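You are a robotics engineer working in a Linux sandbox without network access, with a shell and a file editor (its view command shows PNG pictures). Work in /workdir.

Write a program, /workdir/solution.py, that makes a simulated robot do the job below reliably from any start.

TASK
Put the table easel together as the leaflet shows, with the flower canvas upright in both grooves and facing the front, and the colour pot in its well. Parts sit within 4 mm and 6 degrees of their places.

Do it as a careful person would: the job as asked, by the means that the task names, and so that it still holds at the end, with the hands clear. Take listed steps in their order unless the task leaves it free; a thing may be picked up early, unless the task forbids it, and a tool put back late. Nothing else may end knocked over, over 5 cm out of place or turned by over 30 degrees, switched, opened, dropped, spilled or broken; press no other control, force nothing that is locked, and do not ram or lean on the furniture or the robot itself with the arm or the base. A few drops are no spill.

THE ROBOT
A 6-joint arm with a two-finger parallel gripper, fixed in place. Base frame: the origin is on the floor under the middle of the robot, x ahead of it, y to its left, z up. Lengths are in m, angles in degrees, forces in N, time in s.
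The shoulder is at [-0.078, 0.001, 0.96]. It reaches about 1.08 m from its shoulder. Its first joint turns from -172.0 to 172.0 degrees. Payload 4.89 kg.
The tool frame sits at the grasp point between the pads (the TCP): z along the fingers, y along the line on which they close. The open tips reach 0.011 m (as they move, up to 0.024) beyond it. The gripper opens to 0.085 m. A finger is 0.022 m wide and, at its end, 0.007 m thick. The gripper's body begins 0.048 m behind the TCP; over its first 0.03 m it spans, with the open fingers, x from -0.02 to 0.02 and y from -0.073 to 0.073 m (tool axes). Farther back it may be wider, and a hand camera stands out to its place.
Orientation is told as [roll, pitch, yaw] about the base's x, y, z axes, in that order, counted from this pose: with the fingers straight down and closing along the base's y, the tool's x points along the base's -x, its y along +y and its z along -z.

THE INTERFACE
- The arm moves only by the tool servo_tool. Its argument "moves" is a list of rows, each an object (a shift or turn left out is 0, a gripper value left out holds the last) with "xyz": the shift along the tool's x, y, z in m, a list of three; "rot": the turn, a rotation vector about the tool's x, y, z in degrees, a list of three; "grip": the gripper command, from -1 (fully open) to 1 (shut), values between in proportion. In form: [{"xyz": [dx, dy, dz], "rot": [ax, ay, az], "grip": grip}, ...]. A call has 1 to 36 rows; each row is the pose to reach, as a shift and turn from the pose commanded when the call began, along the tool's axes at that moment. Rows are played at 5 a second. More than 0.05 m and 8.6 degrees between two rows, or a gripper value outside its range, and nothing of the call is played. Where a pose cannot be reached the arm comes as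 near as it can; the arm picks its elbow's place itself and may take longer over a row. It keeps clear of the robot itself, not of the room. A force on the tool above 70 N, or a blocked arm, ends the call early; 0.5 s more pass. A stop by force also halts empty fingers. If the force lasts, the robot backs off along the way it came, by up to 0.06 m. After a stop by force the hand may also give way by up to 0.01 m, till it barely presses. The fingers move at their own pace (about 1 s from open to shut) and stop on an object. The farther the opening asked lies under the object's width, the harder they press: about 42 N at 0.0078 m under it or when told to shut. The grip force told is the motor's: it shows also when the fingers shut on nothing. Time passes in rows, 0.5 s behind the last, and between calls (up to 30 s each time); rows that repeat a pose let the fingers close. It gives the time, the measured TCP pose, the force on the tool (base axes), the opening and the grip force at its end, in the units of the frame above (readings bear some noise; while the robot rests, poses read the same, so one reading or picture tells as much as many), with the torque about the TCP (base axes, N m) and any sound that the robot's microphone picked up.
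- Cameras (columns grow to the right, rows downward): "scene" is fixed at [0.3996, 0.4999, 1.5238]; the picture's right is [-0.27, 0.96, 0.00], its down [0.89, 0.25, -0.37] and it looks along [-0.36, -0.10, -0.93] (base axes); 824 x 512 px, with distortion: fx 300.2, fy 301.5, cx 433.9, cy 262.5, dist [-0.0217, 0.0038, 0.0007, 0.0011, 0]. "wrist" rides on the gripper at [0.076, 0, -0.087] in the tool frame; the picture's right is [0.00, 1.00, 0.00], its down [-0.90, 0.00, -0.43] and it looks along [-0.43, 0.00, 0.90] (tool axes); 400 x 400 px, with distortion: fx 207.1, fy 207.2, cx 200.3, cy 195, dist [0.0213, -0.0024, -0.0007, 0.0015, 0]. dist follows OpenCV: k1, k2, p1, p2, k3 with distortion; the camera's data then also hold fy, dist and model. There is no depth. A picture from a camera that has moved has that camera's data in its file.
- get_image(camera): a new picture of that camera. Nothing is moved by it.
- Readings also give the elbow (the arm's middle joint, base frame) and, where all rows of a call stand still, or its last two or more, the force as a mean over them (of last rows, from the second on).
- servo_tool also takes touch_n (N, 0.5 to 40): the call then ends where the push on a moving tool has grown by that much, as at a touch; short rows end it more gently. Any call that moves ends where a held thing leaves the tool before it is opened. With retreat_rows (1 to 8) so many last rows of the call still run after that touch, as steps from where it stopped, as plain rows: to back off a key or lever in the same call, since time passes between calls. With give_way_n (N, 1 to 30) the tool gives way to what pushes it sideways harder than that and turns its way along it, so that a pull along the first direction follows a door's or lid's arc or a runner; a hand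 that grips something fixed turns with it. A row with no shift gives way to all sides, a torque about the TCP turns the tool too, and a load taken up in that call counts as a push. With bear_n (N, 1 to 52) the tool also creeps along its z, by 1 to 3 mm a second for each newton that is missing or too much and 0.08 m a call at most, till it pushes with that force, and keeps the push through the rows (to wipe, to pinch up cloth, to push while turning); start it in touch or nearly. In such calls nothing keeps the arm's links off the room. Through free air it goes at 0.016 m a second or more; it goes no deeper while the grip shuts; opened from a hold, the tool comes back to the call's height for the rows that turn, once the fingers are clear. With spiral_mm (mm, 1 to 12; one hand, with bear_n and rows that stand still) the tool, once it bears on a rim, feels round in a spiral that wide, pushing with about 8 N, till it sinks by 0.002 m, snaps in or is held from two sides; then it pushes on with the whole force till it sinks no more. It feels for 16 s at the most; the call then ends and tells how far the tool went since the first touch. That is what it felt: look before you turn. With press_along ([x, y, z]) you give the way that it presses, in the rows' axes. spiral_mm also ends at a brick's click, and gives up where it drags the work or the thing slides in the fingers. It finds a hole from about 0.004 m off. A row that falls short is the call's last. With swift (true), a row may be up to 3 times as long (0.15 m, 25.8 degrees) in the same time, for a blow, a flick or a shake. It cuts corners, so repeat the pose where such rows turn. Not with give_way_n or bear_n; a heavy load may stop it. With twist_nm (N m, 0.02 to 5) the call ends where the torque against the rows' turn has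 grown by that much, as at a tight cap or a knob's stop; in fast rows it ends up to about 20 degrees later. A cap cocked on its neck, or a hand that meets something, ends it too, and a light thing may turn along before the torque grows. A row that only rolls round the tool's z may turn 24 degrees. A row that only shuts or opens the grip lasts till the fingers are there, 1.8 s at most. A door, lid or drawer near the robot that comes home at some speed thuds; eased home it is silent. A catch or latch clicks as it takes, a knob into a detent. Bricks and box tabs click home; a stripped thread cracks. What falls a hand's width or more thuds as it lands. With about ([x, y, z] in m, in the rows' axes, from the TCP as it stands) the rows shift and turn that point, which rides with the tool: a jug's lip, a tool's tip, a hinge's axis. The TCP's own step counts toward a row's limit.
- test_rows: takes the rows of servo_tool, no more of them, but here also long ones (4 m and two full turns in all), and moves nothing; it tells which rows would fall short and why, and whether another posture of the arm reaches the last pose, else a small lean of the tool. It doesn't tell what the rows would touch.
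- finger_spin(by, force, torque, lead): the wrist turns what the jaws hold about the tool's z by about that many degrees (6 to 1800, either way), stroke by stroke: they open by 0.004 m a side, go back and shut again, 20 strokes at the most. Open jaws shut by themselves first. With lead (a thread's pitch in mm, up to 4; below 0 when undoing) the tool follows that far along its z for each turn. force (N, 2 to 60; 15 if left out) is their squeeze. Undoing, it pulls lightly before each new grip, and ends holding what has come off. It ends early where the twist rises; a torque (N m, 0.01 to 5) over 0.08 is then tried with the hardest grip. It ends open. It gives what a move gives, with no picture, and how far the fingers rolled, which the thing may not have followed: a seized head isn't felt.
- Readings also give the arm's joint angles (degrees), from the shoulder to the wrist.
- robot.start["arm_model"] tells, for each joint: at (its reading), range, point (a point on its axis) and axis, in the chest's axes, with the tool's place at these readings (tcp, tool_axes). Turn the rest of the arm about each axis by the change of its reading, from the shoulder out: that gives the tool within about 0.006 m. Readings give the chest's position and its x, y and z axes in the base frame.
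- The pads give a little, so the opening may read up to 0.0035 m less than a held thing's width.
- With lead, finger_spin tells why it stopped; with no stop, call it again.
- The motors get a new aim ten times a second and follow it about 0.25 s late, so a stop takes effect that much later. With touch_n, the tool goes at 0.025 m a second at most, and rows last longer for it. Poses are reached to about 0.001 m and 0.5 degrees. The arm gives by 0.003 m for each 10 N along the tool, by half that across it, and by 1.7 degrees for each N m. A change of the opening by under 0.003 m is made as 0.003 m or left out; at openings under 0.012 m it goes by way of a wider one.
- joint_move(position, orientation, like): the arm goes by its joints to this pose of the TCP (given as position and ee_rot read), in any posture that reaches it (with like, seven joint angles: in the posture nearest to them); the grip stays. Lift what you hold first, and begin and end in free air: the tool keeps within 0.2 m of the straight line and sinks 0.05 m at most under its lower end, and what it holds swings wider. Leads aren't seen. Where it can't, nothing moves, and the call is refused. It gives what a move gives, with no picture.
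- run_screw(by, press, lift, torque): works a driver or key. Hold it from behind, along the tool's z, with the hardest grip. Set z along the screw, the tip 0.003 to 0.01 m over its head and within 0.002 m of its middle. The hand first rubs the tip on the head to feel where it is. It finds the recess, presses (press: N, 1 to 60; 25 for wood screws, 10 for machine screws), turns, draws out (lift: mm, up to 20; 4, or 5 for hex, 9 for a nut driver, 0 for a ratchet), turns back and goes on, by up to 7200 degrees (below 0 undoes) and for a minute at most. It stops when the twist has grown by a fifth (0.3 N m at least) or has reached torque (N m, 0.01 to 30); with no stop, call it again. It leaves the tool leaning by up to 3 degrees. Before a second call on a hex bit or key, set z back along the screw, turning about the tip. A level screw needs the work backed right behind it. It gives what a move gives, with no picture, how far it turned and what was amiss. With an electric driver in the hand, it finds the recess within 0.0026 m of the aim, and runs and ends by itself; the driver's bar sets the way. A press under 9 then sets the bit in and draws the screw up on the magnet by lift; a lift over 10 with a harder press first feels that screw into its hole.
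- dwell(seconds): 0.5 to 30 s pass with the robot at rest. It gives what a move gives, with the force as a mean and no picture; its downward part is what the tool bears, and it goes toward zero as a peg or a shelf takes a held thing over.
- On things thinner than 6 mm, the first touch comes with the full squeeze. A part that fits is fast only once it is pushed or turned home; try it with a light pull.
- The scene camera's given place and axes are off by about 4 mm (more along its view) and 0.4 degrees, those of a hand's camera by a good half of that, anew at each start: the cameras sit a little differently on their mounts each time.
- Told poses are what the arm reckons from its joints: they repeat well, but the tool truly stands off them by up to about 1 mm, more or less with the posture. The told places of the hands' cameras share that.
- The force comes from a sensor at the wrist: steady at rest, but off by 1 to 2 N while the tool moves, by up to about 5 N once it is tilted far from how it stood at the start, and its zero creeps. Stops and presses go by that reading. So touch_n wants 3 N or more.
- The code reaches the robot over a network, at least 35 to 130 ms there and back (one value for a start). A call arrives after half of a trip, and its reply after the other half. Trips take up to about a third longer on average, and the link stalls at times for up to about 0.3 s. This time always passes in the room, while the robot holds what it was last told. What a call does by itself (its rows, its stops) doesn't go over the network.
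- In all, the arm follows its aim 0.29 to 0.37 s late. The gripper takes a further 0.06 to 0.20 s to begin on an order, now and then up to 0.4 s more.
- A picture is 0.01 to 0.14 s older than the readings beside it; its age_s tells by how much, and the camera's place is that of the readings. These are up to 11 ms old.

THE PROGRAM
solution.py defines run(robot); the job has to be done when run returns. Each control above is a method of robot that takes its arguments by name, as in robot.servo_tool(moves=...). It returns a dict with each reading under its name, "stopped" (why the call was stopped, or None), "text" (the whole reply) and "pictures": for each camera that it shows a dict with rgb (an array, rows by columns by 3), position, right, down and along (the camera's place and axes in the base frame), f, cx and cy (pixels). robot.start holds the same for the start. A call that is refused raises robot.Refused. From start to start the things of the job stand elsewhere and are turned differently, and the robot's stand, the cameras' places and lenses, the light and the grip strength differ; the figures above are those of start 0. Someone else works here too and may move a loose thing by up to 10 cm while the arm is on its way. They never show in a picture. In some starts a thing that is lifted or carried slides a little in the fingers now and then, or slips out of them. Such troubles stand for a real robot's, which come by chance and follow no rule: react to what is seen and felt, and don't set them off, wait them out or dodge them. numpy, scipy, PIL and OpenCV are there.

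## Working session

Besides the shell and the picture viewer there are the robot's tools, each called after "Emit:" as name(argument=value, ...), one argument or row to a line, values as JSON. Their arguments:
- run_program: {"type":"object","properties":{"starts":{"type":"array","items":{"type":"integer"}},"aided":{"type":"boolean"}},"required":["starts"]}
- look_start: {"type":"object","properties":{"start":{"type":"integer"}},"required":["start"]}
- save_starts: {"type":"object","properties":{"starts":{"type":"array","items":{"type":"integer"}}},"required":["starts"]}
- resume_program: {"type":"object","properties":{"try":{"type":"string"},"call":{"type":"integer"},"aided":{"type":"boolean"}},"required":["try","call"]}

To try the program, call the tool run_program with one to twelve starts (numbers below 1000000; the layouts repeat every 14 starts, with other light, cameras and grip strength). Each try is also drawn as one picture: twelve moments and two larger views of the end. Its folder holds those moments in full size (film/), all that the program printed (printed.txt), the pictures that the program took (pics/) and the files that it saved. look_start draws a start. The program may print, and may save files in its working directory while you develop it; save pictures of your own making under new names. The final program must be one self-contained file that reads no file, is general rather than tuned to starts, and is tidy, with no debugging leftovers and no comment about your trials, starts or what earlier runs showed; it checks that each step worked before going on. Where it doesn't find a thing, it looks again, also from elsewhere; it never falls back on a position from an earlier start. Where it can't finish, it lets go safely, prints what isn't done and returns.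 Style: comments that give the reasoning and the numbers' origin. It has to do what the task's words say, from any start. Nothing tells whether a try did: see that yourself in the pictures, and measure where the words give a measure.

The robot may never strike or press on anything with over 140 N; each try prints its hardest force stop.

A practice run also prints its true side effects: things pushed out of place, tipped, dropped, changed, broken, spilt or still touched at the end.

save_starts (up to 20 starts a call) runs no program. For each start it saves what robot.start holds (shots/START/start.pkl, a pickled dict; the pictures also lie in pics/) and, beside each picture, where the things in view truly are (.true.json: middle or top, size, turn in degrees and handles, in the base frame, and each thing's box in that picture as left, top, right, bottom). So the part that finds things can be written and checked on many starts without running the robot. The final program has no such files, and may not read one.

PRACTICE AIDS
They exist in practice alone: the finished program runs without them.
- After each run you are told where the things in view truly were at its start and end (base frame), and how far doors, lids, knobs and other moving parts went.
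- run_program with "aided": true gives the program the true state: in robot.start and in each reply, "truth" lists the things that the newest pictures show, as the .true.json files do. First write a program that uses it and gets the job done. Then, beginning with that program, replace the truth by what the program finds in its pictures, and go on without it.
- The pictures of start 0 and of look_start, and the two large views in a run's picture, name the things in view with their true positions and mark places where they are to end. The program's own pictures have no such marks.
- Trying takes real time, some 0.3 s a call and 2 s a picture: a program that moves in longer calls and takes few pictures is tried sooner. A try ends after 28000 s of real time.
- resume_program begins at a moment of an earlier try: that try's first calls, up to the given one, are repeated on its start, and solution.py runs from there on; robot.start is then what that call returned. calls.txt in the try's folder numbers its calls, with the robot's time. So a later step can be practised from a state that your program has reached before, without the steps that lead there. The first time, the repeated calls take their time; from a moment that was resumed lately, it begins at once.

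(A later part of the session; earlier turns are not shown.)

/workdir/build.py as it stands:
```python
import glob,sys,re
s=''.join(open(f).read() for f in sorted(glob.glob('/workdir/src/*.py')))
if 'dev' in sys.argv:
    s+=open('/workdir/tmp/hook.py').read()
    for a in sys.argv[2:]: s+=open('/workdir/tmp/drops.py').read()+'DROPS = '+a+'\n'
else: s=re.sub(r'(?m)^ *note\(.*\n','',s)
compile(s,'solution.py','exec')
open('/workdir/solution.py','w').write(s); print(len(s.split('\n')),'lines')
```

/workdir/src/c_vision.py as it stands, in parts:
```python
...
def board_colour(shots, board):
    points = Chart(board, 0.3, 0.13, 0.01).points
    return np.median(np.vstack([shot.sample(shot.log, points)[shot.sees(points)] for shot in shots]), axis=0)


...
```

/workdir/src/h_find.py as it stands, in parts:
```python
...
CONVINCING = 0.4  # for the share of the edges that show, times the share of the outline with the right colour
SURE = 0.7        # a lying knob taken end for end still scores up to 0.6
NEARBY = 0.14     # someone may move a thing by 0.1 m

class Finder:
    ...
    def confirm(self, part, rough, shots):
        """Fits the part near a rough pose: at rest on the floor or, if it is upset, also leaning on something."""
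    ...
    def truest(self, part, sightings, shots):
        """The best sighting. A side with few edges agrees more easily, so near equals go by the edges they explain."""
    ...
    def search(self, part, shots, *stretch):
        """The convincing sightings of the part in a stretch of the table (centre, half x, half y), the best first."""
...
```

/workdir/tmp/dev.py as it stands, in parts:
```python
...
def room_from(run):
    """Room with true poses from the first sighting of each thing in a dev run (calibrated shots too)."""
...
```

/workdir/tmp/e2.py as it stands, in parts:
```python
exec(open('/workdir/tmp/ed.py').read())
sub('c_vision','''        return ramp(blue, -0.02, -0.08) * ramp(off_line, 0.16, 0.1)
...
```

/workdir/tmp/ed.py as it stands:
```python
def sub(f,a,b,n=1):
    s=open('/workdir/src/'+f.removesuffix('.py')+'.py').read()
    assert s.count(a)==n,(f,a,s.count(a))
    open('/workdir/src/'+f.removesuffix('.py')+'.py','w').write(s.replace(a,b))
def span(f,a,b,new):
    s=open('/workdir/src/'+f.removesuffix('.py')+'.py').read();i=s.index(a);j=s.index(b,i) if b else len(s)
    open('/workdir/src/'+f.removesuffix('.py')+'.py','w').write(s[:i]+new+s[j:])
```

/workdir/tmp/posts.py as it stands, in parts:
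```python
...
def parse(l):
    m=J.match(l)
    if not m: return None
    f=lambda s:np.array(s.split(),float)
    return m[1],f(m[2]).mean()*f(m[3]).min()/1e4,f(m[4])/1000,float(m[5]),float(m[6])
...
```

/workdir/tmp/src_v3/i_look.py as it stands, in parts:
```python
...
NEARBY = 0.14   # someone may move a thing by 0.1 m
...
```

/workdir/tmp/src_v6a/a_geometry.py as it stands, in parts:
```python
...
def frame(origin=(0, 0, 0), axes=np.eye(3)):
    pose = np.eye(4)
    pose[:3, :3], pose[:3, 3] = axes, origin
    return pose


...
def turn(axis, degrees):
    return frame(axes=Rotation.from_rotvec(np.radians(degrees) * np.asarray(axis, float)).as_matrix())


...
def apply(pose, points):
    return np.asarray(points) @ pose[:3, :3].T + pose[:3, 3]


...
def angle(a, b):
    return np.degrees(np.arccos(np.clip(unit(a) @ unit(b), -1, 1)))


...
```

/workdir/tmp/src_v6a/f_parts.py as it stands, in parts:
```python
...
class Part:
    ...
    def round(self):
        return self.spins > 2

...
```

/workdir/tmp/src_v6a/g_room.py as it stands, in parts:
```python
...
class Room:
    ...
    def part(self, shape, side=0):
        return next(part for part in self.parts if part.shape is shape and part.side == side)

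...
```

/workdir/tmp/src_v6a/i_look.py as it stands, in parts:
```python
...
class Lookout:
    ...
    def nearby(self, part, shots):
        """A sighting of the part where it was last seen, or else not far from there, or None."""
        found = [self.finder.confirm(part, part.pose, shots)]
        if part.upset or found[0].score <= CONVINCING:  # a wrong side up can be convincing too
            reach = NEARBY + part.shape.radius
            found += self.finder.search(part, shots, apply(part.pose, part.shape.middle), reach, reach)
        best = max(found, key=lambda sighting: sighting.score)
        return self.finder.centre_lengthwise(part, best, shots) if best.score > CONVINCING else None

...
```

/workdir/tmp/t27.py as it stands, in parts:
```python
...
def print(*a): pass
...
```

```bash
cd /workdir && python3 - <<'E'
exec(open('/workdir/tmp/ed.py').read())
span('i_look','''        """A sighting of the part where it was last seen''','''        return best and''','''        """A sighting of the part where it was last seen, or else not far from there, or None."""
        # The search is made in any case, as a knob that was taken end for end from afar is convincing too.
        reach = NEARBY + part.shape.radius
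        found = self.finder.search(part, shots, apply(part.pose, part.shape.middle), reach, reach)
        best = self.finder.truest(part, [self.finder.confirm(part, part.pose, shots)] + found, shots)
''')
sub('h_find','''SURE = 0.7        # a lying knob taken end for end still scores up to 0.6
''','')
E
sed -n '/def nearby/,/def locate/p' src/i_look.py
cat > tmp/t66.py <<'E'
exec(open('/workdir/tmp/posts.py').read().split("if __name__")[0])
# every close look in recorded tries: what truest() makes of a fresh search, against the pose that was used
half=int(sys.argv[1])
for f in sorted(glob.glob('/workdir/runs/0[23]*/trace.txt'))[half::2]:
    run=f.split('/')[-2]
    if int(run[:3])<28: continue
    L=open(f).read().split('\n');cur=[];G=[]
    for k,l in enumerate(L):
        if 'picture' in l and l.startswith('   #'): cur.append(int(l.split()[-1])-1)
        elif l.startswith('judge'):
            j=parse(l)
            if len(cur)==2 and j and j[0]!='foot' and j[1]>.4 and any('===== mount '+j[0] in m for m in L[k-6:k]): G.append((k,cur,j))
            cur=[]
        elif l.startswith('====='): cur=[]
    arm,room,S=room_from(run);F=Finder(room,board_colour([s for s in S[:5] if s.tool is not None][:3],room.board));line_=[]
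    for k,g,b in G:
        name=b[0];part=next(p for p in room.parts if p.name==name)
        for p in room.parts: p.pose=None
        for l in L[:k]:
            j=parse(l)
            if j and j[1]>0.5 and j[0] not in('foot',name) and j[2][2]>0.7:
                p=next(p for p in room.parts if p.name==j[0]);p.pose=frame(j[2])@turn(Z,j[4])@turn(X,90*round(j[3]/90))@frame(-p.shape.middle)
        shots=[S[i] for i in g];reach=NEARBY+part.shape.radius
        found=F.search(part,shots,b[2],reach,reach);s=F.truest(part,found,shots) if found else None
        if s is None: line_.append(name+' none');continue
        d=np.linalg.norm(apply(s.pose,part.shape.middle)-b[2])*1000
        if d>.7 or s is not found[0] and angle(s.pose[:3,2],found[0].pose[:3,2])>3 or b[3]>45: line_.append('%s was %.2f now %.2f d=%.1f tilt %.0f/%.0f rival %s'%(name,b[1],s.score,d,b[3],angle(s.pose[:3,2],Z),['%.2f'%x.score for x in found if angle(x.pose[:3,2],s.pose[:3,2])>20][:1]))
    if line_: print(run,line_,flush=True)
E
(OMP_NUM_THREADS=1 timeout 560 python3 tmp/t66.py 0 > tmp/o0.txt 2>&1 &) ; OMP_NUM_THREADS=1 timeout 560 python3 tmp/t66.py 1 > tmp/o1.txt 2>&1; sleep 15; cat tmp/o0.txt tmp/o1.txt | cut -c1-260
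```

```text
    def nearby(self, part, shots):
        """A sighting of the part where it was last seen, or else not far from there, or None."""
        # The search is made in any case, as a knob that was taken end for end from afar is convincing too.
        reach = NEARBY + part.shape.radius
        found = self.finder.search(part, shots, apply(part.pose, part.shape.middle), reach, reach)
        best = self.finder.truest(part, [self.finder.confirm(part, part.pose, shots)] + found, shots)
        return best and self.finder.centre_lengthwise(part, best, shots)

    def leads(self, part):
        """Places where the part may be: where it was last seen, then wherever new surveys show its like."""
        if part.pose is not None:
            yield part.pose
        for sweep in SWEEPS:
            shots = self.survey(sweep)
            self.refresh(shots, part)
            poses = [sighting.pose for sighting in self.search_table(part, shots)]
            yield from poses[:1] + [pose for pose in poses if apart(pose, poses[0]) > NEARBY][:1]

    def locate(self, part):
028_start219 ["left knob was 0.91 now 0.91 d=0.0 tilt 90/90 rival ['0.76']"]
028_start229 ['left post was 0.82 now 0.81 d=0.7 tilt 0/0 rival []', "right knob was 0.89 now 0.89 d=0.7 tilt 0/0 rival ['0.47']", "left knob was 0.83 now 0.83 d=0.7 tilt 0/0 rival ['0.40']"]
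028_start232 ["left knob was 0.89 now 0.89 d=0.1 tilt 90/90 rival ['0.71']"]
028_start240 ["left knob was 0.91 now 0.90 d=0.1 tilt 90/90 rival ['0.66']"]
028_start255 ["left knob was 0.89 now 0.88 d=0.7 tilt 0/0 rival ['0.52']"]
029_start230 ["right knob was 0.86 now 0.86 d=0.8 tilt 0/0 rival ['0.47']", "left knob was 0.75 now 0.76 d=0.7 tilt 90/90 rival ['0.63']"]
030_start20 ["left knob was 0.80 now 0.77 d=0.1 tilt 90/90 rival ['0.61']"]
031_start20 ["left knob was 0.76 now 0.74 d=0.1 tilt 90/90 rival ['0.61']"]
032_start118 ["left knob was 0.75 now 0.76 d=0.2 tilt 90/90 rival ['0.58']"]
032_start120 ['canvas was 0.81 now 0.76 d=0.7 tilt 0/0 rival []', "left knob was 0.91 now 0.90 d=0.1 tilt 90/90 rival ['0.71']"]
033_start128 ["left knob was 0.68 now 0.85 d=1.4 tilt 90/90 rival ['0.73']"]
033_start132 ["left knob was 0.81 now 0.79 d=0.1 tilt 90/90 rival ['0.58']"]
033_start134 ["left knob was 0.67 now 0.92 d=1.2 tilt 90/90 rival ['0.70']"]
033_start138 ["left knob was 0.91 now 0.91 d=1.0 tilt 0/0 rival ['0.55']"]
037_start303 ["left knob was 0.88 now 0.88 d=0.1 tilt 90/90 rival ['0.66']"]
028_start111 ['clamp bar was 0.94 now 0.68 d=13.2 tilt 0/0 rival []']
028_start212 ["left knob was 0.90 now 0.88 d=0.1 tilt 90/90 rival ['0.70']"]
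028_start230 ["left knob was 0.77 now 0.75 d=0.6 tilt 90/90 rival ['0.63']"]
028_start247 ["left knob was 0.87 now 0.86 d=0.1 tilt 90/90 rival ['0.76']", "left knob was 0.81 now 0.78 d=0.2 tilt 90/90 rival ['0.67']", "left knob was 0.82 now 0.79 d=0.0 tilt 90/90 rival ['0.61']", "left knob was 0.83 now 0.84 d=0.1 tilt 90/90 rival ['0.6
029_start113 ['canvas was 0.86 now 0.86 d=1.1 tilt 0/0 rival []']
029_start247 ["right knob was 0.90 now 0.90 d=1.0 tilt 0/0 rival ['0.51']", "left knob was 0.88 now 0.89 d=0.0 tilt 90/90 rival ['0.76']"]
030_start23 ["left knob was 0.91 now 0.91 d=0.1 tilt 90/90 rival ['0.73']"]
031_start23 ["left knob was 0.89 now 0.89 d=0.1 tilt 90/90 rival ['0.70']"]
032_start121 ['canvas was 0.77 now 0.76 d=0.8 tilt 0/0 rival []', 'clamp bar was 0.84 now 0.83 d=0.7 tilt 0/0 rival []', "left knob was 0.82 now 0.83 d=0.1 tilt 90/90 rival ['0.68']"]
032_start125 ['canvas was 0.86 now 0.84 d=0.8 tilt 0/0 rival []', 'clamp bar was 0.96 now 0.70 d=13.3 tilt 0/0 rival []']
033_start135 ["right knob was 0.83 now 0.83 d=0.9 tilt 1/1 rival ['0.47']", "left knob was 0.77 now 0.85 d=0.7 tilt 90/90 rival ['0.75']"]
033_start139 ['clamp bar was 0.96 now 0.72 d=13.2 tilt 0/0 rival []']
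037_start300 ["left knob was 0.51 now 0.74 d=0.8 tilt 90/90 rival ['0.56']"]
```

```bash
cd /workdir && python3 build.py && python3 tmp/lint.py; awk 'length>120' solution.py; python3 build.py dev && grep -c "_drops" solution.py
```

```text
2085 lines
unused def __post_init__
['open']
2148 lines
0
```

Emit:
run_program(
  starts=[164,165,166,167,168,169,170,171,172,173,174,175],
)

```text
start 164: the program ran to its end; ended at 598 s after 259 calls; force stops 0; side effects: none; picture: runs/039_start164/film.png
truly, at the start (base frame, m): easel post middle [0.355, 0.677, 0.834], turned 0.0 degrees; post knob middle [0.166, 0.644, 0.754], turned -108.0 degrees; easel post middle [0.285, 0.677, 0.834], turned 0.0 degrees; post knob middle [0.347, 0.575, 0.763], turned -155.0 degrees; easel ledge middle [0.345, 0.493, 0.759], turned 0.0 degrees; flower canvas middle [0.785, 0.652, 0.794], turned -90.0 degrees; clamp bar middle [0.841, 0.495, 0.759], turned 21.0 degrees; sealed colour pot middle [0.532, 0.503, 0.769], turned -77.0 degrees
truly, at the end (base frame, m): easel post middle [0.617, 0.647, 0.84], turned -14.0 degrees; post knob middle [0.617, 0.647, 0.925], turned -94.0 degrees; easel post middle [0.473, 0.647, 0.84], turned -15.0 degrees; post knob middle [0.473, 0.646, 0.925], turned -80.0 degrees; easel ledge middle [0.546, 0.622, 0.795], turned 0.0 degrees; flower canvas middle [0.545, 0.647, 0.844], turned 180.0 degrees; clamp bar middle [0.546, 0.647, 0.893], turned 0.0 degrees; sealed colour pot middle [0.546, 0.606, 0.81], turned -18.0 degrees; easel foot middle [0.545, 0.639, 0.767], turned 0.0 degrees; easel work board middle [0.545, 0.587, 0.759], turned 0.0 degrees; painting shirt middle [0.486, 0.935, 0.776], its own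 corners (two of the hem, then the upper outer ends) [[0.49, 0.856, 0.745], [0.482, 0.928, 0.745], [0.584, 0.984, 0.745], [0.409, 0.88, 0.745]], the middle of its top edge [0.509, 1.019, 0.749], 21% lying open; washing tub middle [0.495, 0.932, 0.782], turned 0.0 degrees
truly, parts that move: white kit box right front ear turns from 90 (shut) to 0 (open) degrees: -0 at the start, -0 to -0 on the way, -0 at the end; white kit box right back ear turns from 90 (shut) to 0 (open) degrees: 0 at the start, 0 to 0 on the way, 0 at the end; white kit box right lid wing turns from 90 (shut) to 0 (open) degrees: 0 at the start, 0 to 0 on the way, 0 at the end; white kit box inner wall turns from 90 (shut) to 0 (open) degrees: -0 at the start, -0 to -0 on the way, -0 at the end; white kit box right side turns from 90 (shut) to 0 (open) degrees: 0 at the start, 0 to 0 on the way, 0 at the end
Not done: the flowers don't face the front.

start 165: the program ran to its end; ended at 551 s after 239 calls; force stops 0; side effects: none; picture: runs/039_start165/film.png
truly, at the start (base frame, m): easel post middle [0.355, 0.627, 0.834], turned 0.0 degrees; post knob middle [0.263, 0.673, 0.763], turned 171.0 degrees; easel post middle [0.285, 0.627, 0.834], turned 0.0 degrees; post knob middle [0.318, 0.582, 0.763], turned -80.0 degrees; easel ledge middle [0.345, 0.443, 0.759], turned 0.0 degrees; flower canvas middle [0.785, 0.602, 0.794], turned -90.0 degrees; clamp bar middle [0.836, 0.449, 0.759], turned -32.0 degrees; sealed colour pot middle [0.555, 0.449, 0.769], turned 74.0 degrees
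truly, at the end (base frame, m): easel post middle [0.617, 0.597, 0.84], turned -15.0 degrees; post knob middle [0.618, 0.597, 0.925], turned 141.0 degrees; easel post middle [0.473, 0.597, 0.84], turned -14.0 degrees; post knob middle [0.473, 0.597, 0.925], turned -95.0 degrees; easel ledge middle [0.545, 0.573, 0.795], turned 0.0 degrees; flower canvas middle [0.545, 0.597, 0.844], turned 0.0 degrees; clamp bar middle [0.546, 0.597, 0.893], turned 0.0 degrees; sealed colour pot middle [0.545, 0.556, 0.81], turned 135.0 degrees; easel foot middle [0.545, 0.59, 0.767], turned 0.0 degrees; easel work board middle [0.545, 0.537, 0.759], turned 0.0 degrees
The easel is together.

start 166: the program ran to its end; ended at 553 s after 239 calls; force stops 0; side effects: none; picture: runs/039_start166/film.png
truly, at the start (base frame, m): easel post middle [0.305, 0.627, 0.834], turned 0.0 degrees; post knob middle [0.213, 0.59, 0.763], turned 92.0 degrees; easel post middle [0.235, 0.627, 0.834], turned 0.0 degrees; post knob middle [0.499, 0.718, 0.754], turned 75.0 degrees; easel ledge middle [0.302, 0.401, 0.759], turned 16.0 degrees; flower canvas middle [0.735, 0.602, 0.794], turned -90.0 degrees; clamp bar middle [0.782, 0.469, 0.759], turned 11.0 degrees; sealed colour pot middle [0.495, 0.447, 0.769], turned 0.0 degrees
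truly, at the end (base frame, m): easel post middle [0.567, 0.596, 0.84], turned -12.0 degrees; post knob middle [0.567, 0.596, 0.925], turned 137.0 degrees; easel post middle [0.423, 0.597, 0.84], turned -15.0 degrees; post knob middle [0.423, 0.597, 0.925], turned 60.0 degrees; easel ledge middle [0.495, 0.572, 0.795], turned 0.0 degrees; flower canvas middle [0.495, 0.596, 0.844], turned 0.0 degrees; clamp bar middle [0.495, 0.596, 0.893], turned 0.0 degrees; sealed colour pot middle [0.495, 0.555, 0.81], turned 60.0 degrees; easel foot middle [0.495, 0.589, 0.767], turned 0.0 degrees; easel work board middle [0.495, 0.537, 0.759], turned 0.0 degrees; painting shirt middle [0.436, 0.885, 0.776], its own corners (two of the hem, then the upper outer ends) [[0.44, 0.806, 0.745], [0.432, 0.878, 0.745], [0.534, 0.934, 0.745], [0.359, 0.83, 0.745]], the middle of its top edge [0.459, 0.969, 0.749], 21% lying open; washing tub middle [0.445, 0.882, 0.782], turned 0.0 degrees
truly, parts that move: white kit box right back ear turns from 90 (shut) to 0 (open) degrees: 0 at the start, 0 to 0 on the way, 0 at the end; white kit box right lid wing turns from 90 (shut) to 0 (open) degrees: 0 at the start, 0 to 0 on the way, 0 at the end; white kit box right side turns from 90 (shut) to 0 (open) degrees: 0 at the start, 0 to 0 on the way, 0 at the end; white kit box right front ear turns from 90 (shut) to 0 (open) degrees: -0 at the start, -0 to -0 on the way, -0 at the end; white kit box front wall turns from 90 (shut) to 0 (open) degrees: -0 at the start, -0 to -0 on the way, -0 at the end; white kit box back wall turns from 90 (shut) to 0 (open) degrees: -0 at the start, -0 to -0 on the way, -0 at the end
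The easel is together.

start 167: the program ran to its end; ended at 538 s after 240 calls; force stops 0; side effects: none; picture: runs/039_start167/film.png
truly, at the start (base frame, m): easel post middle [0.482, 0.617, 0.834], turned -45.0 degrees; post knob middle [0.313, 0.708, 0.754], turned -163.0 degrees; easel post middle [0.433, 0.666, 0.834], turned -45.0 degrees; post knob middle [0.578, 0.646, 0.754], turned -173.0 degrees; easel ledge middle [0.36, 0.464, 0.759], turned 124.0 degrees; flower canvas middle [0.769, 0.295, 0.794], turned -135.0 degrees; clamp bar middle [0.864, 0.27, 0.759], turned 53.0 degrees; sealed colour pot middle [0.489, 0.355, 0.769], turned -45.0 degrees
truly, at the end (base frame, m): easel post middle [0.646, 0.41, 0.84], turned -60.0 degrees; post knob middle [0.646, 0.41, 0.925], turned 152.0 degrees; easel post middle [0.544, 0.512, 0.84], turned -45.0 degrees; post knob middle [0.544, 0.512, 0.925], turned -114.0 degrees; easel ledge middle [0.578, 0.444, 0.795], turned -45.0 degrees; flower canvas middle [0.595, 0.461, 0.844], turned -45.0 degrees; clamp bar middle [0.595, 0.461, 0.893], turned -45.0 degrees; sealed colour pot middle [0.566, 0.433, 0.81], turned -30.0 degrees; easel foot middle [0.59, 0.456, 0.767], turned -45.0 degrees; easel work board middle [0.553, 0.419, 0.759], turned -45.0 degrees; painting shirt middle [0.757, 0.707, 0.776], its own corners (two of the hem, then the upper outer ends) [[0.704, 0.647, 0.745], [0.75, 0.704, 0.745], [0.862, 0.672, 0.745], [0.664, 0.722, 0.745]], the middle of its top edge [0.833, 0.75, 0.749], 21% lying open
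The easel is together.

start 168: the program ran to its end; ended at 580 s after 259 calls; force stops 0; side effects: none; picture: runs/039_start168/film.png
truly, at the start (base frame, m): easel post middle [0.355, 0.677, 0.834], turned 0.0 degrees; post knob middle [0.231, 0.562, 0.763], turned 74.0 degrees; easel post middle [0.285, 0.677, 0.834], turned 0.0 degrees; post knob middle [0.338, 0.644, 0.763], turned -180.0 degrees; easel ledge middle [0.345, 0.493, 0.759], turned 0.0 degrees; flower canvas middle [0.785, 0.652, 0.794], turned -90.0 degrees; clamp bar middle [0.797, 0.495, 0.759], turned 163.0 degrees; sealed colour pot middle [0.545, 0.497, 0.769], turned 0.0 degrees
truly, at the end (base frame, m): easel post middle [0.617, 0.647, 0.84], turned -15.0 degrees; post knob middle [0.617, 0.647, 0.925], turned 89.0 degrees; easel post middle [0.473, 0.647, 0.84], turned 0.0 degrees; post knob middle [0.473, 0.647, 0.925], turned -180.0 degrees; easel ledge middle [0.545, 0.623, 0.795], turned 0.0 degrees; flower canvas middle [0.545, 0.647, 0.844], turned 0.0 degrees; clamp bar middle [0.545, 0.647, 0.893], turned 180.0 degrees; sealed colour pot middle [0.545, 0.606, 0.81], turned 60.0 degrees; easel foot middle [0.545, 0.639, 0.767], turned 0.0 degrees; easel work board middle [0.545, 0.587, 0.759], turned 0.0 degrees; painting shirt middle [0.486, 0.935, 0.776], its own corners (two of the hem, then the upper outer ends) [[0.49, 0.856, 0.745], [0.482, 0.928, 0.745], [0.584, 0.984, 0.745], [0.409, 0.88, 0.745]], the middle of its top edge [0.509, 1.019, 0.749], 21% lying open
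truly, parts that move: white kit box right front ear turns from 90 (shut) to 0 (open) degrees: -0 at the start, -0 to -0 on the way, -0 at the end; white kit box right side turns from 90 (shut) to 0 (open) degrees: 0 at the start, 0 to 0 on the way, 0 at the end; white kit box right back ear turns from 90 (shut) to 0 (open) degrees: 0 at the start, 0 to 0 on the way, 0 at the end; white kit box right lid wing turns from 90 (shut) to 0 (open) degrees: 0 at the start, 0 to 0 on the way, 0 at the end; white kit box front wall turns from 90 (shut) to 0 (open) degrees: -0 at the start, -0 to -0 on the way, -0 at the end; white kit box inner wall turns from 90 (shut) to 0 (open) degrees: -0 at the start, -0 to -0 on the way, -0 at the end
The easel is together.

start 169: the program ran to its end; ended at 620 s after 269 calls; force stops 0; side effects: none; picture: runs/039_start169/film.png
truly, at the start (base frame, m): easel post middle [0.305, 0.527, 0.834], turned 0.0 degrees; post knob middle [0.122, 0.365, 0.754], turned 95.0 degrees; easel post middle [0.235, 0.527, 0.834], turned 0.0 degrees; post knob middle [0.313, 0.616, 0.754], turned 66.0 degrees; easel ledge middle [0.254, 0.349, 0.759], turned 108.0 degrees; flower canvas middle [0.735, 0.502, 0.794], turned -90.0 degrees; clamp bar middle [0.761, 0.353, 0.759], turned -5.0 degrees; sealed colour pot middle [0.495, 0.347, 0.769], turned 0.0 degrees; easel work board middle [0.495, 0.437, 0.759], turned 0.0 degrees; easel foot middle [0.495, 0.489, 0.767], turned 0.0 degrees
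truly, at the end (base frame, m): easel post middle [0.567, 0.497, 0.84], turned 0.0 degrees; post knob middle [0.568, 0.497, 0.925], turned -10.0 degrees; easel post middle [0.423, 0.497, 0.84], turned -15.0 degrees; post knob middle [0.423, 0.497, 0.925], turned -5.0 degrees; easel ledge middle [0.495, 0.473, 0.795], turned 0.0 degrees; flower canvas middle [0.496, 0.498, 0.844], turned 0.0 degrees; clamp bar middle [0.495, 0.498, 0.893], turned 0.0 degrees; sealed colour pot middle [0.495, 0.457, 0.81], turned 60.0 degrees; easel foot middle [0.495, 0.49, 0.767], turned 0.0 degrees; easel work board middle [0.495, 0.437, 0.759], turned 0.0 degrees; painting shirt middle [0.436, 0.785, 0.776], its own corners (two of the hem, then the upper outer ends) [[0.44, 0.706, 0.745], [0.432, 0.778, 0.745], [0.534, 0.834, 0.745], [0.359, 0.73, 0.745]], the middle of its top edge [0.459, 0.869, 0.749], 21% lying open; washing tub middle [0.445, 0.782, 0.782], turned 0.0 degrees
Trouble: the left knob is no longer where it was.
The easel is together.

start 170: the program ran to its end; ended at 445 s after 180 calls; force stops 0; side effects: none; picture: runs/039_start170/film.png
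truly, at the start (base frame, m): easel post middle [0.255, 0.677, 0.834], turned 0.0 degrees; post knob middle [0.152, 0.73, 0.763], turned 147.0 degrees; easel post middle [0.185, 0.677, 0.834], turned 0.0 degrees; post knob middle [0.289, 0.76, 0.752], turned 174.0 degrees; easel ledge middle [0.245, 0.493, 0.759], turned 0.0 degrees; flower canvas middle [0.685, 0.652, 0.794], turned -90.0 degrees; clamp bar middle [0.785, 0.643, 0.757], turned 116.0 degrees; sealed colour pot middle [0.425, 0.482, 0.769], turned -77.0 degrees
truly, at the end (base frame, m): easel post middle [0.373, 0.647, 0.84], turned 0.0 degrees; post knob middle [0.152, 0.73, 0.763], turned 147.0 degrees; easel post middle [0.517, 0.647, 0.84], turned -15.0 degrees; post knob middle [0.289, 0.76, 0.752], turned 174.0 degrees; easel ledge middle [0.445, 0.623, 0.795], turned 0.0 degrees; flower canvas middle [0.445, 0.647, 0.844], turned 0.0 degrees; clamp bar middle [0.83, 0.682, 0.755], turned 152.0 degrees; sealed colour pot middle [0.425, 0.482, 0.769], turned -77.0 degrees; easel foot middle [0.445, 0.639, 0.767], turned 0.0 degrees; easel work board middle [0.445, 0.587, 0.759], turned 0.0 degrees; painting shirt middle [0.386, 0.935, 0.776], its own corners (two of the hem, then the upper outer ends) [[0.39, 0.856, 0.745], [0.382, 0.928, 0.745], [0.484, 0.984, 0.745], [0.309, 0.88, 0.745]], the middle of its top edge [0.409, 1.019, 0.749], 21% lying open; washing tub middle [0.395, 0.932, 0.782], turned 0.0 degrees
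Trouble: the clamp bar is no longer where it was.
Trouble: no grasp gets the clamp bar to its seat.
Trouble: no grasp gets the clamp bar to its seat.
Trouble: no grasp gets the clamp bar to its seat.
Trouble: no grasp gets the clamp bar to its seat.
Trouble: no grasp gets the clamp bar to its seat.
Not done: the easel lacks its clamp bar, right knob, left knob, colour pot.

start 171: the program ran to its end; ended at 588 s after 255 calls; force stops 0; side effects: none; picture: runs/039_start171/film.png
truly, at the start (base frame, m): easel post middle [0.255, 0.727, 0.834], turned 0.0 degrees; post knob middle [0.133, 0.759, 0.763], turned -151.0 degrees; easel post middle [0.185, 0.727, 0.834], turned 0.0 degrees; post knob middle [0.254, 0.652, 0.763], turned 119.0 degrees; easel ledge middle [0.183, 0.545, 0.759], turned 171.0 degrees; flower canvas middle [0.685, 0.702, 0.794], turned -90.0 degrees; clamp bar middle [0.757, 0.584, 0.759], turned -113.0 degrees; sealed colour pot middle [0.465, 0.548, 0.769], turned 171.0 degrees; easel work board middle [0.445, 0.637, 0.759], turned 0.0 degrees; easel foot middle [0.445, 0.689, 0.767], turned 0.0 degrees
truly, at the end (base frame, m): easel post middle [0.517, 0.697, 0.84], turned -30.0 degrees; post knob middle [0.517, 0.697, 0.925], turned -99.0 degrees; easel post middle [0.373, 0.697, 0.84], turned -15.0 degrees; post knob middle [0.373, 0.697, 0.925], turned 163.0 degrees; easel ledge middle [0.445, 0.672, 0.795], turned 0.0 degrees; flower canvas middle [0.445, 0.697, 0.844], turned 0.0 degrees; clamp bar middle [0.446, 0.697, 0.893], turned 180.0 degrees; sealed colour pot middle [0.446, 0.656, 0.81], turned -144.0 degrees; easel foot middle [0.445, 0.689, 0.767], turned 0.0 degrees; easel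 work board middle [0.445, 0.637, 0.759], turned 0.0 degrees; painting shirt middle [0.386, 0.985, 0.776], its own corners (two of the hem, then the upper outer ends) [[0.39, 0.906, 0.745], [0.382, 0.978, 0.745], [0.484, 1.034, 0.745], [0.309, 0.93, 0.745]], the middle of its top edge [0.409, 1.069, 0.749], 21% lying open; washing tub middle [0.395, 0.982, 0.782], turned 0.0 degrees
truly, parts that move: white kit box right front ear turns from 90 (shut) to 0 (open) degrees: -0 at the start, -0 to -0 on the way, -0 at the end; white kit box right back ear turns from 90 (shut) to 0 (open) degrees: 0 at the start, 0 to 0 on the way, 0 at the end; white kit box right lid wing turns from 90 (shut) to 0 (open) degrees: 0 at the start, 0 to 0 on the way, 0 at the end; white kit box right side turns from 90 (shut) to 0 (open) degrees: 0 at the start, 0 to 0 on the way, 0 at the end; white kit box inner wall turns from 90 (shut) to 0 (open) degrees: -0 at the start, -0 to -0 on the way, -0 at the end; white kit box front wall turns from 90 (shut) to 0 (open) degrees: -0 at the start, -0 to -0 on the way, -0 at the end
Trouble: the right knob is no longer where it was.
The easel is together.

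start 172: the program ran to its end; ended at 595 s after 265 calls; force stops 0; side effects: none; picture: runs/039_start172/film.png
truly, at the start (base frame, m): easel post middle [0.355, 0.627, 0.834], turned 0.0 degrees; post knob middle [0.159, 0.649, 0.754], turned 74.0 degrees; easel post middle [0.285, 0.627, 0.834], turned 0.0 degrees; post knob middle [0.327, 0.521, 0.763], turned 151.0 degrees; easel ledge middle [0.345, 0.443, 0.759], turned 0.0 degrees; flower canvas middle [0.785, 0.602, 0.794], turned -90.0 degrees; clamp bar middle [0.798, 0.447, 0.759], turned -33.0 degrees; sealed colour pot middle [0.545, 0.447, 0.769], turned 0.0 degrees
truly, at the end (base frame, m): easel post middle [0.617, 0.597, 0.84], turned 1.0 degrees; post knob middle [0.617, 0.597, 0.925], turned 44.0 degrees; easel post middle [0.473, 0.597, 0.84], turned -14.0 degrees; post knob middle [0.473, 0.596, 0.925], turned -179.0 degrees; easel ledge middle [0.545, 0.572, 0.795], turned 0.0 degrees; flower canvas middle [0.544, 0.597, 0.844], turned 0.0 degrees; clamp bar middle [0.546, 0.597, 0.893], turned 0.0 degrees; sealed colour pot middle [0.545, 0.556, 0.81], turned 60.0 degrees; easel foot middle [0.545, 0.589, 0.767], turned 0.0 degrees; easel work board middle [0.545, 0.537, 0.759], turned 0.0 degrees; painting shirt middle [0.486, 0.885, 0.776], its own corners (two of the hem, then the upper outer ends) [[0.49, 0.806, 0.745], [0.482, 0.878, 0.745], [0.584, 0.934, 0.745], [0.409, 0.83, 0.745]], the middle of its top edge [0.509, 0.969, 0.749], 21% lying open
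truly, parts that move: white kit box right front ear turns from 90 (shut) to 0 (open) degrees: -0 at the start, -0 to -0 on the way, -0 at the end; white kit box right side turns from 90 (shut) to 0 (open) degrees: 0 at the start, 0 to 0 on the way, 0 at the end; white kit box right back ear turns from 90 (shut) to 0 (open) degrees: 0 at the start, 0 to 0 on the way, 0 at the end; white kit box right lid wing turns from 90 (shut) to 0 (open) degrees: 0 at the start, 0 to 0 on the way, 0 at the end; white kit box inner wall turns from 90 (shut) to 0 (open) degrees: -0 at the start, -0 to -0 on the way, -0 at the end
The easel is together.

start 173: the program ran to its end; ended at 628 s after 268 calls; force stops 0; side effects: none; picture: runs/039_start173/film.png
truly, at the start (base frame, m): easel post middle [0.255, 0.577, 0.834], turned 0.0 degrees; post knob middle [0.068, 0.627, 0.754], turned 132.0 degrees; easel post middle [0.185, 0.577, 0.834], turned 0.0 degrees; post knob middle [0.295, 0.499, 0.763], turned 2.0 degrees; easel ledge middle [0.216, 0.39, 0.759], turned -153.0 degrees; flower canvas middle [0.685, 0.552, 0.794], turned -90.0 degrees; clamp bar middle [0.746, 0.393, 0.759], turned -45.0 degrees; sealed colour pot middle [0.445, 0.397, 0.769], turned 0.0 degrees
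truly, at the end (base frame, m): easel post middle [0.518, 0.546, 0.84], turned -14.0 degrees; post knob middle [0.518, 0.546, 0.925], turned 12.0 degrees; easel post middle [0.374, 0.546, 0.84], turned -15.0 degrees; post knob middle [0.374, 0.546, 0.925], turned -109.0 degrees; easel ledge middle [0.446, 0.522, 0.795], turned 0.0 degrees; flower canvas middle [0.446, 0.545, 0.844], turned 0.0 degrees; clamp bar middle [0.447, 0.545, 0.893], turned 0.0 degrees; sealed colour pot middle [0.446, 0.505, 0.81], turned 60.0 degrees; easel foot middle [0.445, 0.539, 0.767], turned 0.0 degrees; easel work board middle [0.445, 0.487, 0.759], turned 0.0 degrees; painting shirt middle [0.386, 0.835, 0.776], its own corners (two of the hem, then the upper outer ends) [[0.39, 0.756, 0.745], [0.382, 0.828, 0.745], [0.484, 0.884, 0.745], [0.309, 0.78, 0.745]], the middle of its top edge [0.409, 0.919, 0.749], 21% lying open; washing tub middle [0.395, 0.832, 0.782], turned 0.0 degrees; easel leaflet middle [0.788, 0.774, 0.873], turned 1.0 degrees
truly, parts that move: white kit box right front ear turns from 90 (shut) to 0 (open) degrees: -0 at the start, -0 to -0 on the way, -0 at the end; white kit box right back ear turns from 90 (shut) to 0 (open) degrees: 0 at the start, 0 to 0 on the way, 0 at the end; white kit box right lid wing turns from 90 (shut) to 0 (open) degrees: 0 at the start, 0 to 0 on the way, 0 at the end; white kit box inner wall turns from 90 (shut) to 0 (open) degrees: -0 at the start, -0 to -0 on the way, -0 at the end; white kit box right side turns from 90 (shut) to 0 (open) degrees: 0 at the start, 0 to 0 on the way, 0 at the end; white kit box front wall turns from 90 (shut) to 0 (open) degrees: -0 at the start, -0 to -0 on the way, -0 at the end
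Trouble: the left knob is no longer where it was.
The easel is together.

start 174: the program ran to its end; ended at 562 s after 244 calls; force stops 0; side effects: none; picture: runs/039_start174/film.png
truly, at the start (base frame, m): easel post middle [0.305, 0.577, 0.834], turned 0.0 degrees; post knob middle [0.145, 0.469, 0.752], turned 100.0 degrees; easel post middle [0.235, 0.577, 0.834], turned 0.0 degrees; post knob middle [0.3, 0.467, 0.763], turned -169.0 degrees; easel ledge middle [0.263, 0.372, 0.759], turned 173.0 degrees; flower canvas middle [0.735, 0.552, 0.794], turned -90.0 degrees; clamp bar middle [0.695, 0.397, 0.759], turned 0.0 degrees; sealed colour pot middle [0.495, 0.397, 0.769], turned 0.0 degrees
truly, at the end (base frame, m): easel post middle [0.567, 0.546, 0.84], turned -34.0 degrees; post knob middle [0.424, 0.545, 0.925], turned 45.0 degrees; easel post middle [0.423, 0.546, 0.84], turned -11.0 degrees; post knob middle [0.568, 0.546, 0.925], turned -154.0 degrees; easel ledge middle [0.496, 0.522, 0.795], turned 0.0 degrees; flower canvas middle [0.495, 0.545, 0.844], turned 0.0 degrees; clamp bar middle [0.496, 0.545, 0.893], turned 0.0 degrees; sealed colour pot middle [0.496, 0.505, 0.81], turned 60.0 degrees; easel foot middle [0.495, 0.539, 0.767], turned 0.0 degrees; easel work board middle [0.495, 0.487, 0.759], turned 0.0 degrees; painting shirt middle [0.436, 0.835, 0.776], its own corners (two of the hem, then the upper outer ends) [[0.44, 0.756, 0.745], [0.432, 0.828, 0.745], [0.534, 0.884, 0.745], [0.359, 0.78, 0.745]], the middle of its top edge [0.459, 0.919, 0.749], 21% lying open
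truly, parts that move: white kit box right back ear turns from 90 (shut) to 0 (open) degrees: 0 at the start, 0 to 0 on the way, 0 at the end; white kit box right front ear turns from 90 (shut) to 0 (open) degrees: -0 at the start, -0 to -0 on the way, -0 at the end; white kit box right side turns from 90 (shut) to 0 (open) degrees: 0 at the start, 0 to 0 on the way, 0 at the end
The easel is together.

start 175: the program ran to its end; ended at 642 s after 271 calls; force stops 0; side effects: none; picture: runs/039_start175/film.png
truly, at the start (base frame, m): easel post middle [0.305, 0.577, 0.834], turned 0.0 degrees; post knob middle [0.171, 0.406, 0.763], turned -36.0 degrees; easel post middle [0.235, 0.577, 0.834], turned 0.0 degrees; post knob middle [0.294, 0.54, 0.763], turned -15.0 degrees; easel ledge middle [0.295, 0.393, 0.759], turned 0.0 degrees; flower canvas middle [0.735, 0.552, 0.794], turned -90.0 degrees; clamp bar middle [0.749, 0.395, 0.759], turned 35.0 degrees; sealed colour pot middle [0.499, 0.379, 0.769], turned 16.0 degrees
truly, at the end (base frame, m): easel post middle [0.567, 0.547, 0.84], turned -12.0 degrees; post knob middle [0.567, 0.546, 0.925], turned -36.0 degrees; easel post middle [0.423, 0.547, 0.84], turned -12.0 degrees; post knob middle [0.423, 0.547, 0.925], turned 0.0 degrees; easel ledge middle [0.495, 0.522, 0.795], turned 0.0 degrees; flower canvas middle [0.494, 0.546, 0.844], turned 0.0 degrees; clamp bar middle [0.495, 0.546, 0.893], turned 0.0 degrees; sealed colour pot middle [0.495, 0.505, 0.81], turned 68.0 degrees; easel foot middle [0.495, 0.539, 0.767], turned 0.0 degrees; easel work board middle [0.495, 0.487, 0.759], turned 0.0 degrees; painting shirt middle [0.436, 0.835, 0.776], its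 own corners (two of the hem, then the upper outer ends) [[0.44, 0.756, 0.745], [0.432, 0.828, 0.745], [0.534, 0.884, 0.745], [0.359, 0.78, 0.745]], the middle of its top edge [0.459, 0.919, 0.749], 21% lying open; washing tub middle [0.445, 0.832, 0.782], turned 0.0 degrees
truly, parts that move: white kit box right front ear turns from 90 (shut) to 0 (open) degrees: -0 at the start, -0 to -0 on the way, -0 at the end; white kit box right back ear turns from 90 (shut) to 0 (open) degrees: 0 at the start, 0 to 0 on the way, 0 at the end; white kit box right side turns from 90 (shut) to 0 (open) degrees: 0 at the start, 0 to 0 on the way, 0 at the end; white kit box front wall turns from 90 (shut) to 0 (open) degrees: -0 at the start, -0 to -0 on the way, -0 at the end; white kit box inner wall turns from 90 (shut) to 0 (open) degrees: -0 at the start, -0 to -0 on the way, -0 at the end
Trouble: found no free way for the hand.
The easel is together.
```

```bash
cd /workdir && ls src && wc -l src/* && ls runs | tail -15 && cat tmp/c.sh tmp/b.sh
```

```text
a_geometry.py
b_models.py
c_vision.py
d_fit.py
e_arm.py
f_parts.py
g_room.py
h_find.py
h_plan.py
i_look.py
j_hand.py
k_job.py
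   225 src/a_geometry.py
    71 src/b_models.py
   157 src/c_vision.py
   136 src/d_fit.py
   144 src/e_arm.py
   122 src/f_parts.py
   181 src/g_room.py
   215 src/h_find.py
   173 src/h_plan.py
   217 src/i_look.py
   334 src/j_hand.py
   124 src/k_job.py
  2099 total
038_start304
038_start306
038_start307
039_start164
039_start165
039_start166
039_start167
039_start168
039_start169
039_start170
039_start171
039_start172
039_start173
039_start174
039_start175
#!/bin/bash
# condensed trace: c.sh RUN [from-regex] [lines]
awk -v p="${2:-DROP}" '$0~p{f=1} f' /workdir/runs/$1/trace.txt | grep -v "servo\|^hold\|^truth \|^misfit\|judge foot" | awk '/picture/{printf "P%s ", $3; next} /^judge/{j=$0; n++; next} {if(n){print "   (" n " judges) last: " j; n=0}; print}' | cut -c1-200 | head -${3:-40}
for r in /workdir/runs/$1_start*; do echo "$(basename $r): $(grep -E '=====|^stopover|^snatch|^raise|!!|SLID|^poke' $r/trace.txt | sed -E 's/===== mount /|/; s/===== /|/; s/ -?[01]$//; s/^poke.*/./; s/^stopover.*/VIA/; s/^snatch.*/SNATCH/; s/hold SLID ([0-9.]+) px still ([-0-9.]+) /SLID\1/; s/!! Trouble: /!/; s/!! The easel is together./OK/' | cut -c1-50 | tr -d '\n' | tr -s ' ')"; done
```

```bash
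cd /workdir && cat src/k_job.py
```

```text
# ----------------------------------------------------------------------------
# The job
# ----------------------------------------------------------------------------

MOUNTINGS = 6    # attempts at each part
STOPOVERS = 4    # in one attempt; a part that lies upside down takes two
CORRECTIONS = 2  # for each part that sits off its place
GOOD_FIT = 0.65  # of the task's tolerance; the rest is kept for what the measuring may be off by


class Job:
    def __init__(self, robot):
        self.arm = Arm(robot)
        self.room = Room(self.arm)
        self.lookout = Lookout(self.arm, self.room)
        self.planner = Planner(self.room)
        self.handler = Handler(self.arm, self.room, self.lookout)

    def mount(self, part):
        """Takes the part to its seat, by way of free spots on the board if one grasp can't do it."""
        handler = self.handler
        for _ in range(STOPOVERS + 1):
            shots = self.lookout.locate(part)
            if part.shape is CANVAS:
                self.lookout.face_canvas(shots)
            if self.room.entered(part, part.pose):
                part.seated = True
                self.correct(part)  # what has merely fallen in may not be home
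                return
            if transfer := self.planner.direct(part, part.pose):
                note("direct", transfer.cost, lean(transfer.take.tool), lean(transfer.put.tool))
                handler.pick_up(part, transfer.take, shots)
                handler.carry(part, transfer.put)
                handler.insert(part, transfer.put)
                if part.shape is KNOB:
                    handler.press_home(self.planner.press(part))
                return
            if transfer := self.planner.stopover(part):
                note("stopover", transfer.cost, lean(transfer.take.tool), lean(transfer.put.tool), transfer.take.grasp.skew)
                handler.pick_up(part, transfer.take, shots)
                handler.set_down(transfer.put)
            elif part.shape in (KNOB, POT) and (hold := self.planner.snatch(part)):
                note("snatch", hold.cost, lean(hold.tool), hold.grasp.width, hold.opening, hold.grasp.skew)
                handler.grasp(part, hold)
                handler.bring_down(self.planner.refuge(part, hold))
                handler.let_go()
            else:
                break
        raise Trouble(f"no grasp gets the {part.name} to its seat")

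    def correct(self, part):
        if part.shape is KNOB and part.pose[2, 3] - self.room.place(part)[2, 3] > 2 * MM:
            hold = self.planner.squaring(part)  # pressing would only jam a knob that sits cocked
            if hold:
                self.handler.square_up(hold)
            self.handler.press_home(self.planner.press(part))
            return
        hold = self.planner.regrip(part)
        if hold is None:
            raise Trouble(f"the {part.name} sits off its place, where the fingers can't get at it")
        self.handler.straighten(part, hold)

    def steps(self):
        """What to do next, as (action, part): the leaflet's order, with each part put right before the next."""
        room, tried = self.room, collections.Counter()
        while True:
            todo = [(self.correct, part) if part.seated else (self.mount, part) for part in room.parts
                    if not part.seated or (room.misfit(part) > GOOD_FIT and tried[self.correct, part] < CORRECTIONS)]
            if not todo or tried[todo[0]] == MOUNTINGS:
                return
            tried[todo[0]] += 1
            yield todo[0]

    def attempt(self, action, *arguments):
        """The action's result; after trouble None, with the hand empty and clear."""
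        try:
            return action(*arguments)
        except Trouble as trouble:
            print(f"Trouble: {trouble}.")
        handler = self.handler
        # What is on its way in is let go there. Hanging askew, it would pull the posts out with it.
        if handler.laden() and not self.room.entered(handler.held, handler.carried()):
            handler.bring_down(self.planner.refuge(handler.held, handler.taken))
        handler.let_go()
        return None

    def assemble(self):
        """Does the job as far as it goes, and returns the last shots of the easel."""
        self.lookout.take_stock()
        for action, part in self.steps():
            note("=====", action.__name__, part.name, part.side)
            self.attempt(action, part)
            if part.pose is None:  # if it has fallen on the easel unseen, it spoils the measuring
                self.attempt(self.lookout.locate, part)
            shots = self.attempt(self.lookout.inspect) or self.lookout.inspect()
        return shots

    def shortfalls(self, shots):
        """What the last look at the easel shows to be undone."""
        room = self.room
        missing = [part.name for part in room.parts if not part.seated]
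        if missing:
            yield f"the easel lacks its {', '.join(missing)}"
        for part in room.parts:
            if part.seated and room.misfit(part) > 1:
                yield f"the {part.name} sits off its place"
        canvas = room.part(CANVAS)
        if canvas.seated and shots and self.lookout.finder.painted(canvas.pose, shots) < PAINTED:
            yield "the flowers don't face the front"

    def run(self):
        shots = []
        try:
            shots = self.assemble()
        except Trouble as trouble:
            print(f"Giving up: {trouble}.")
        undone = list(self.shortfalls(shots))
        print(f"Not done: {'; '.join(undone)}." if undone else "The easel is together.")


def run(robot):
    Job(robot).run()
```

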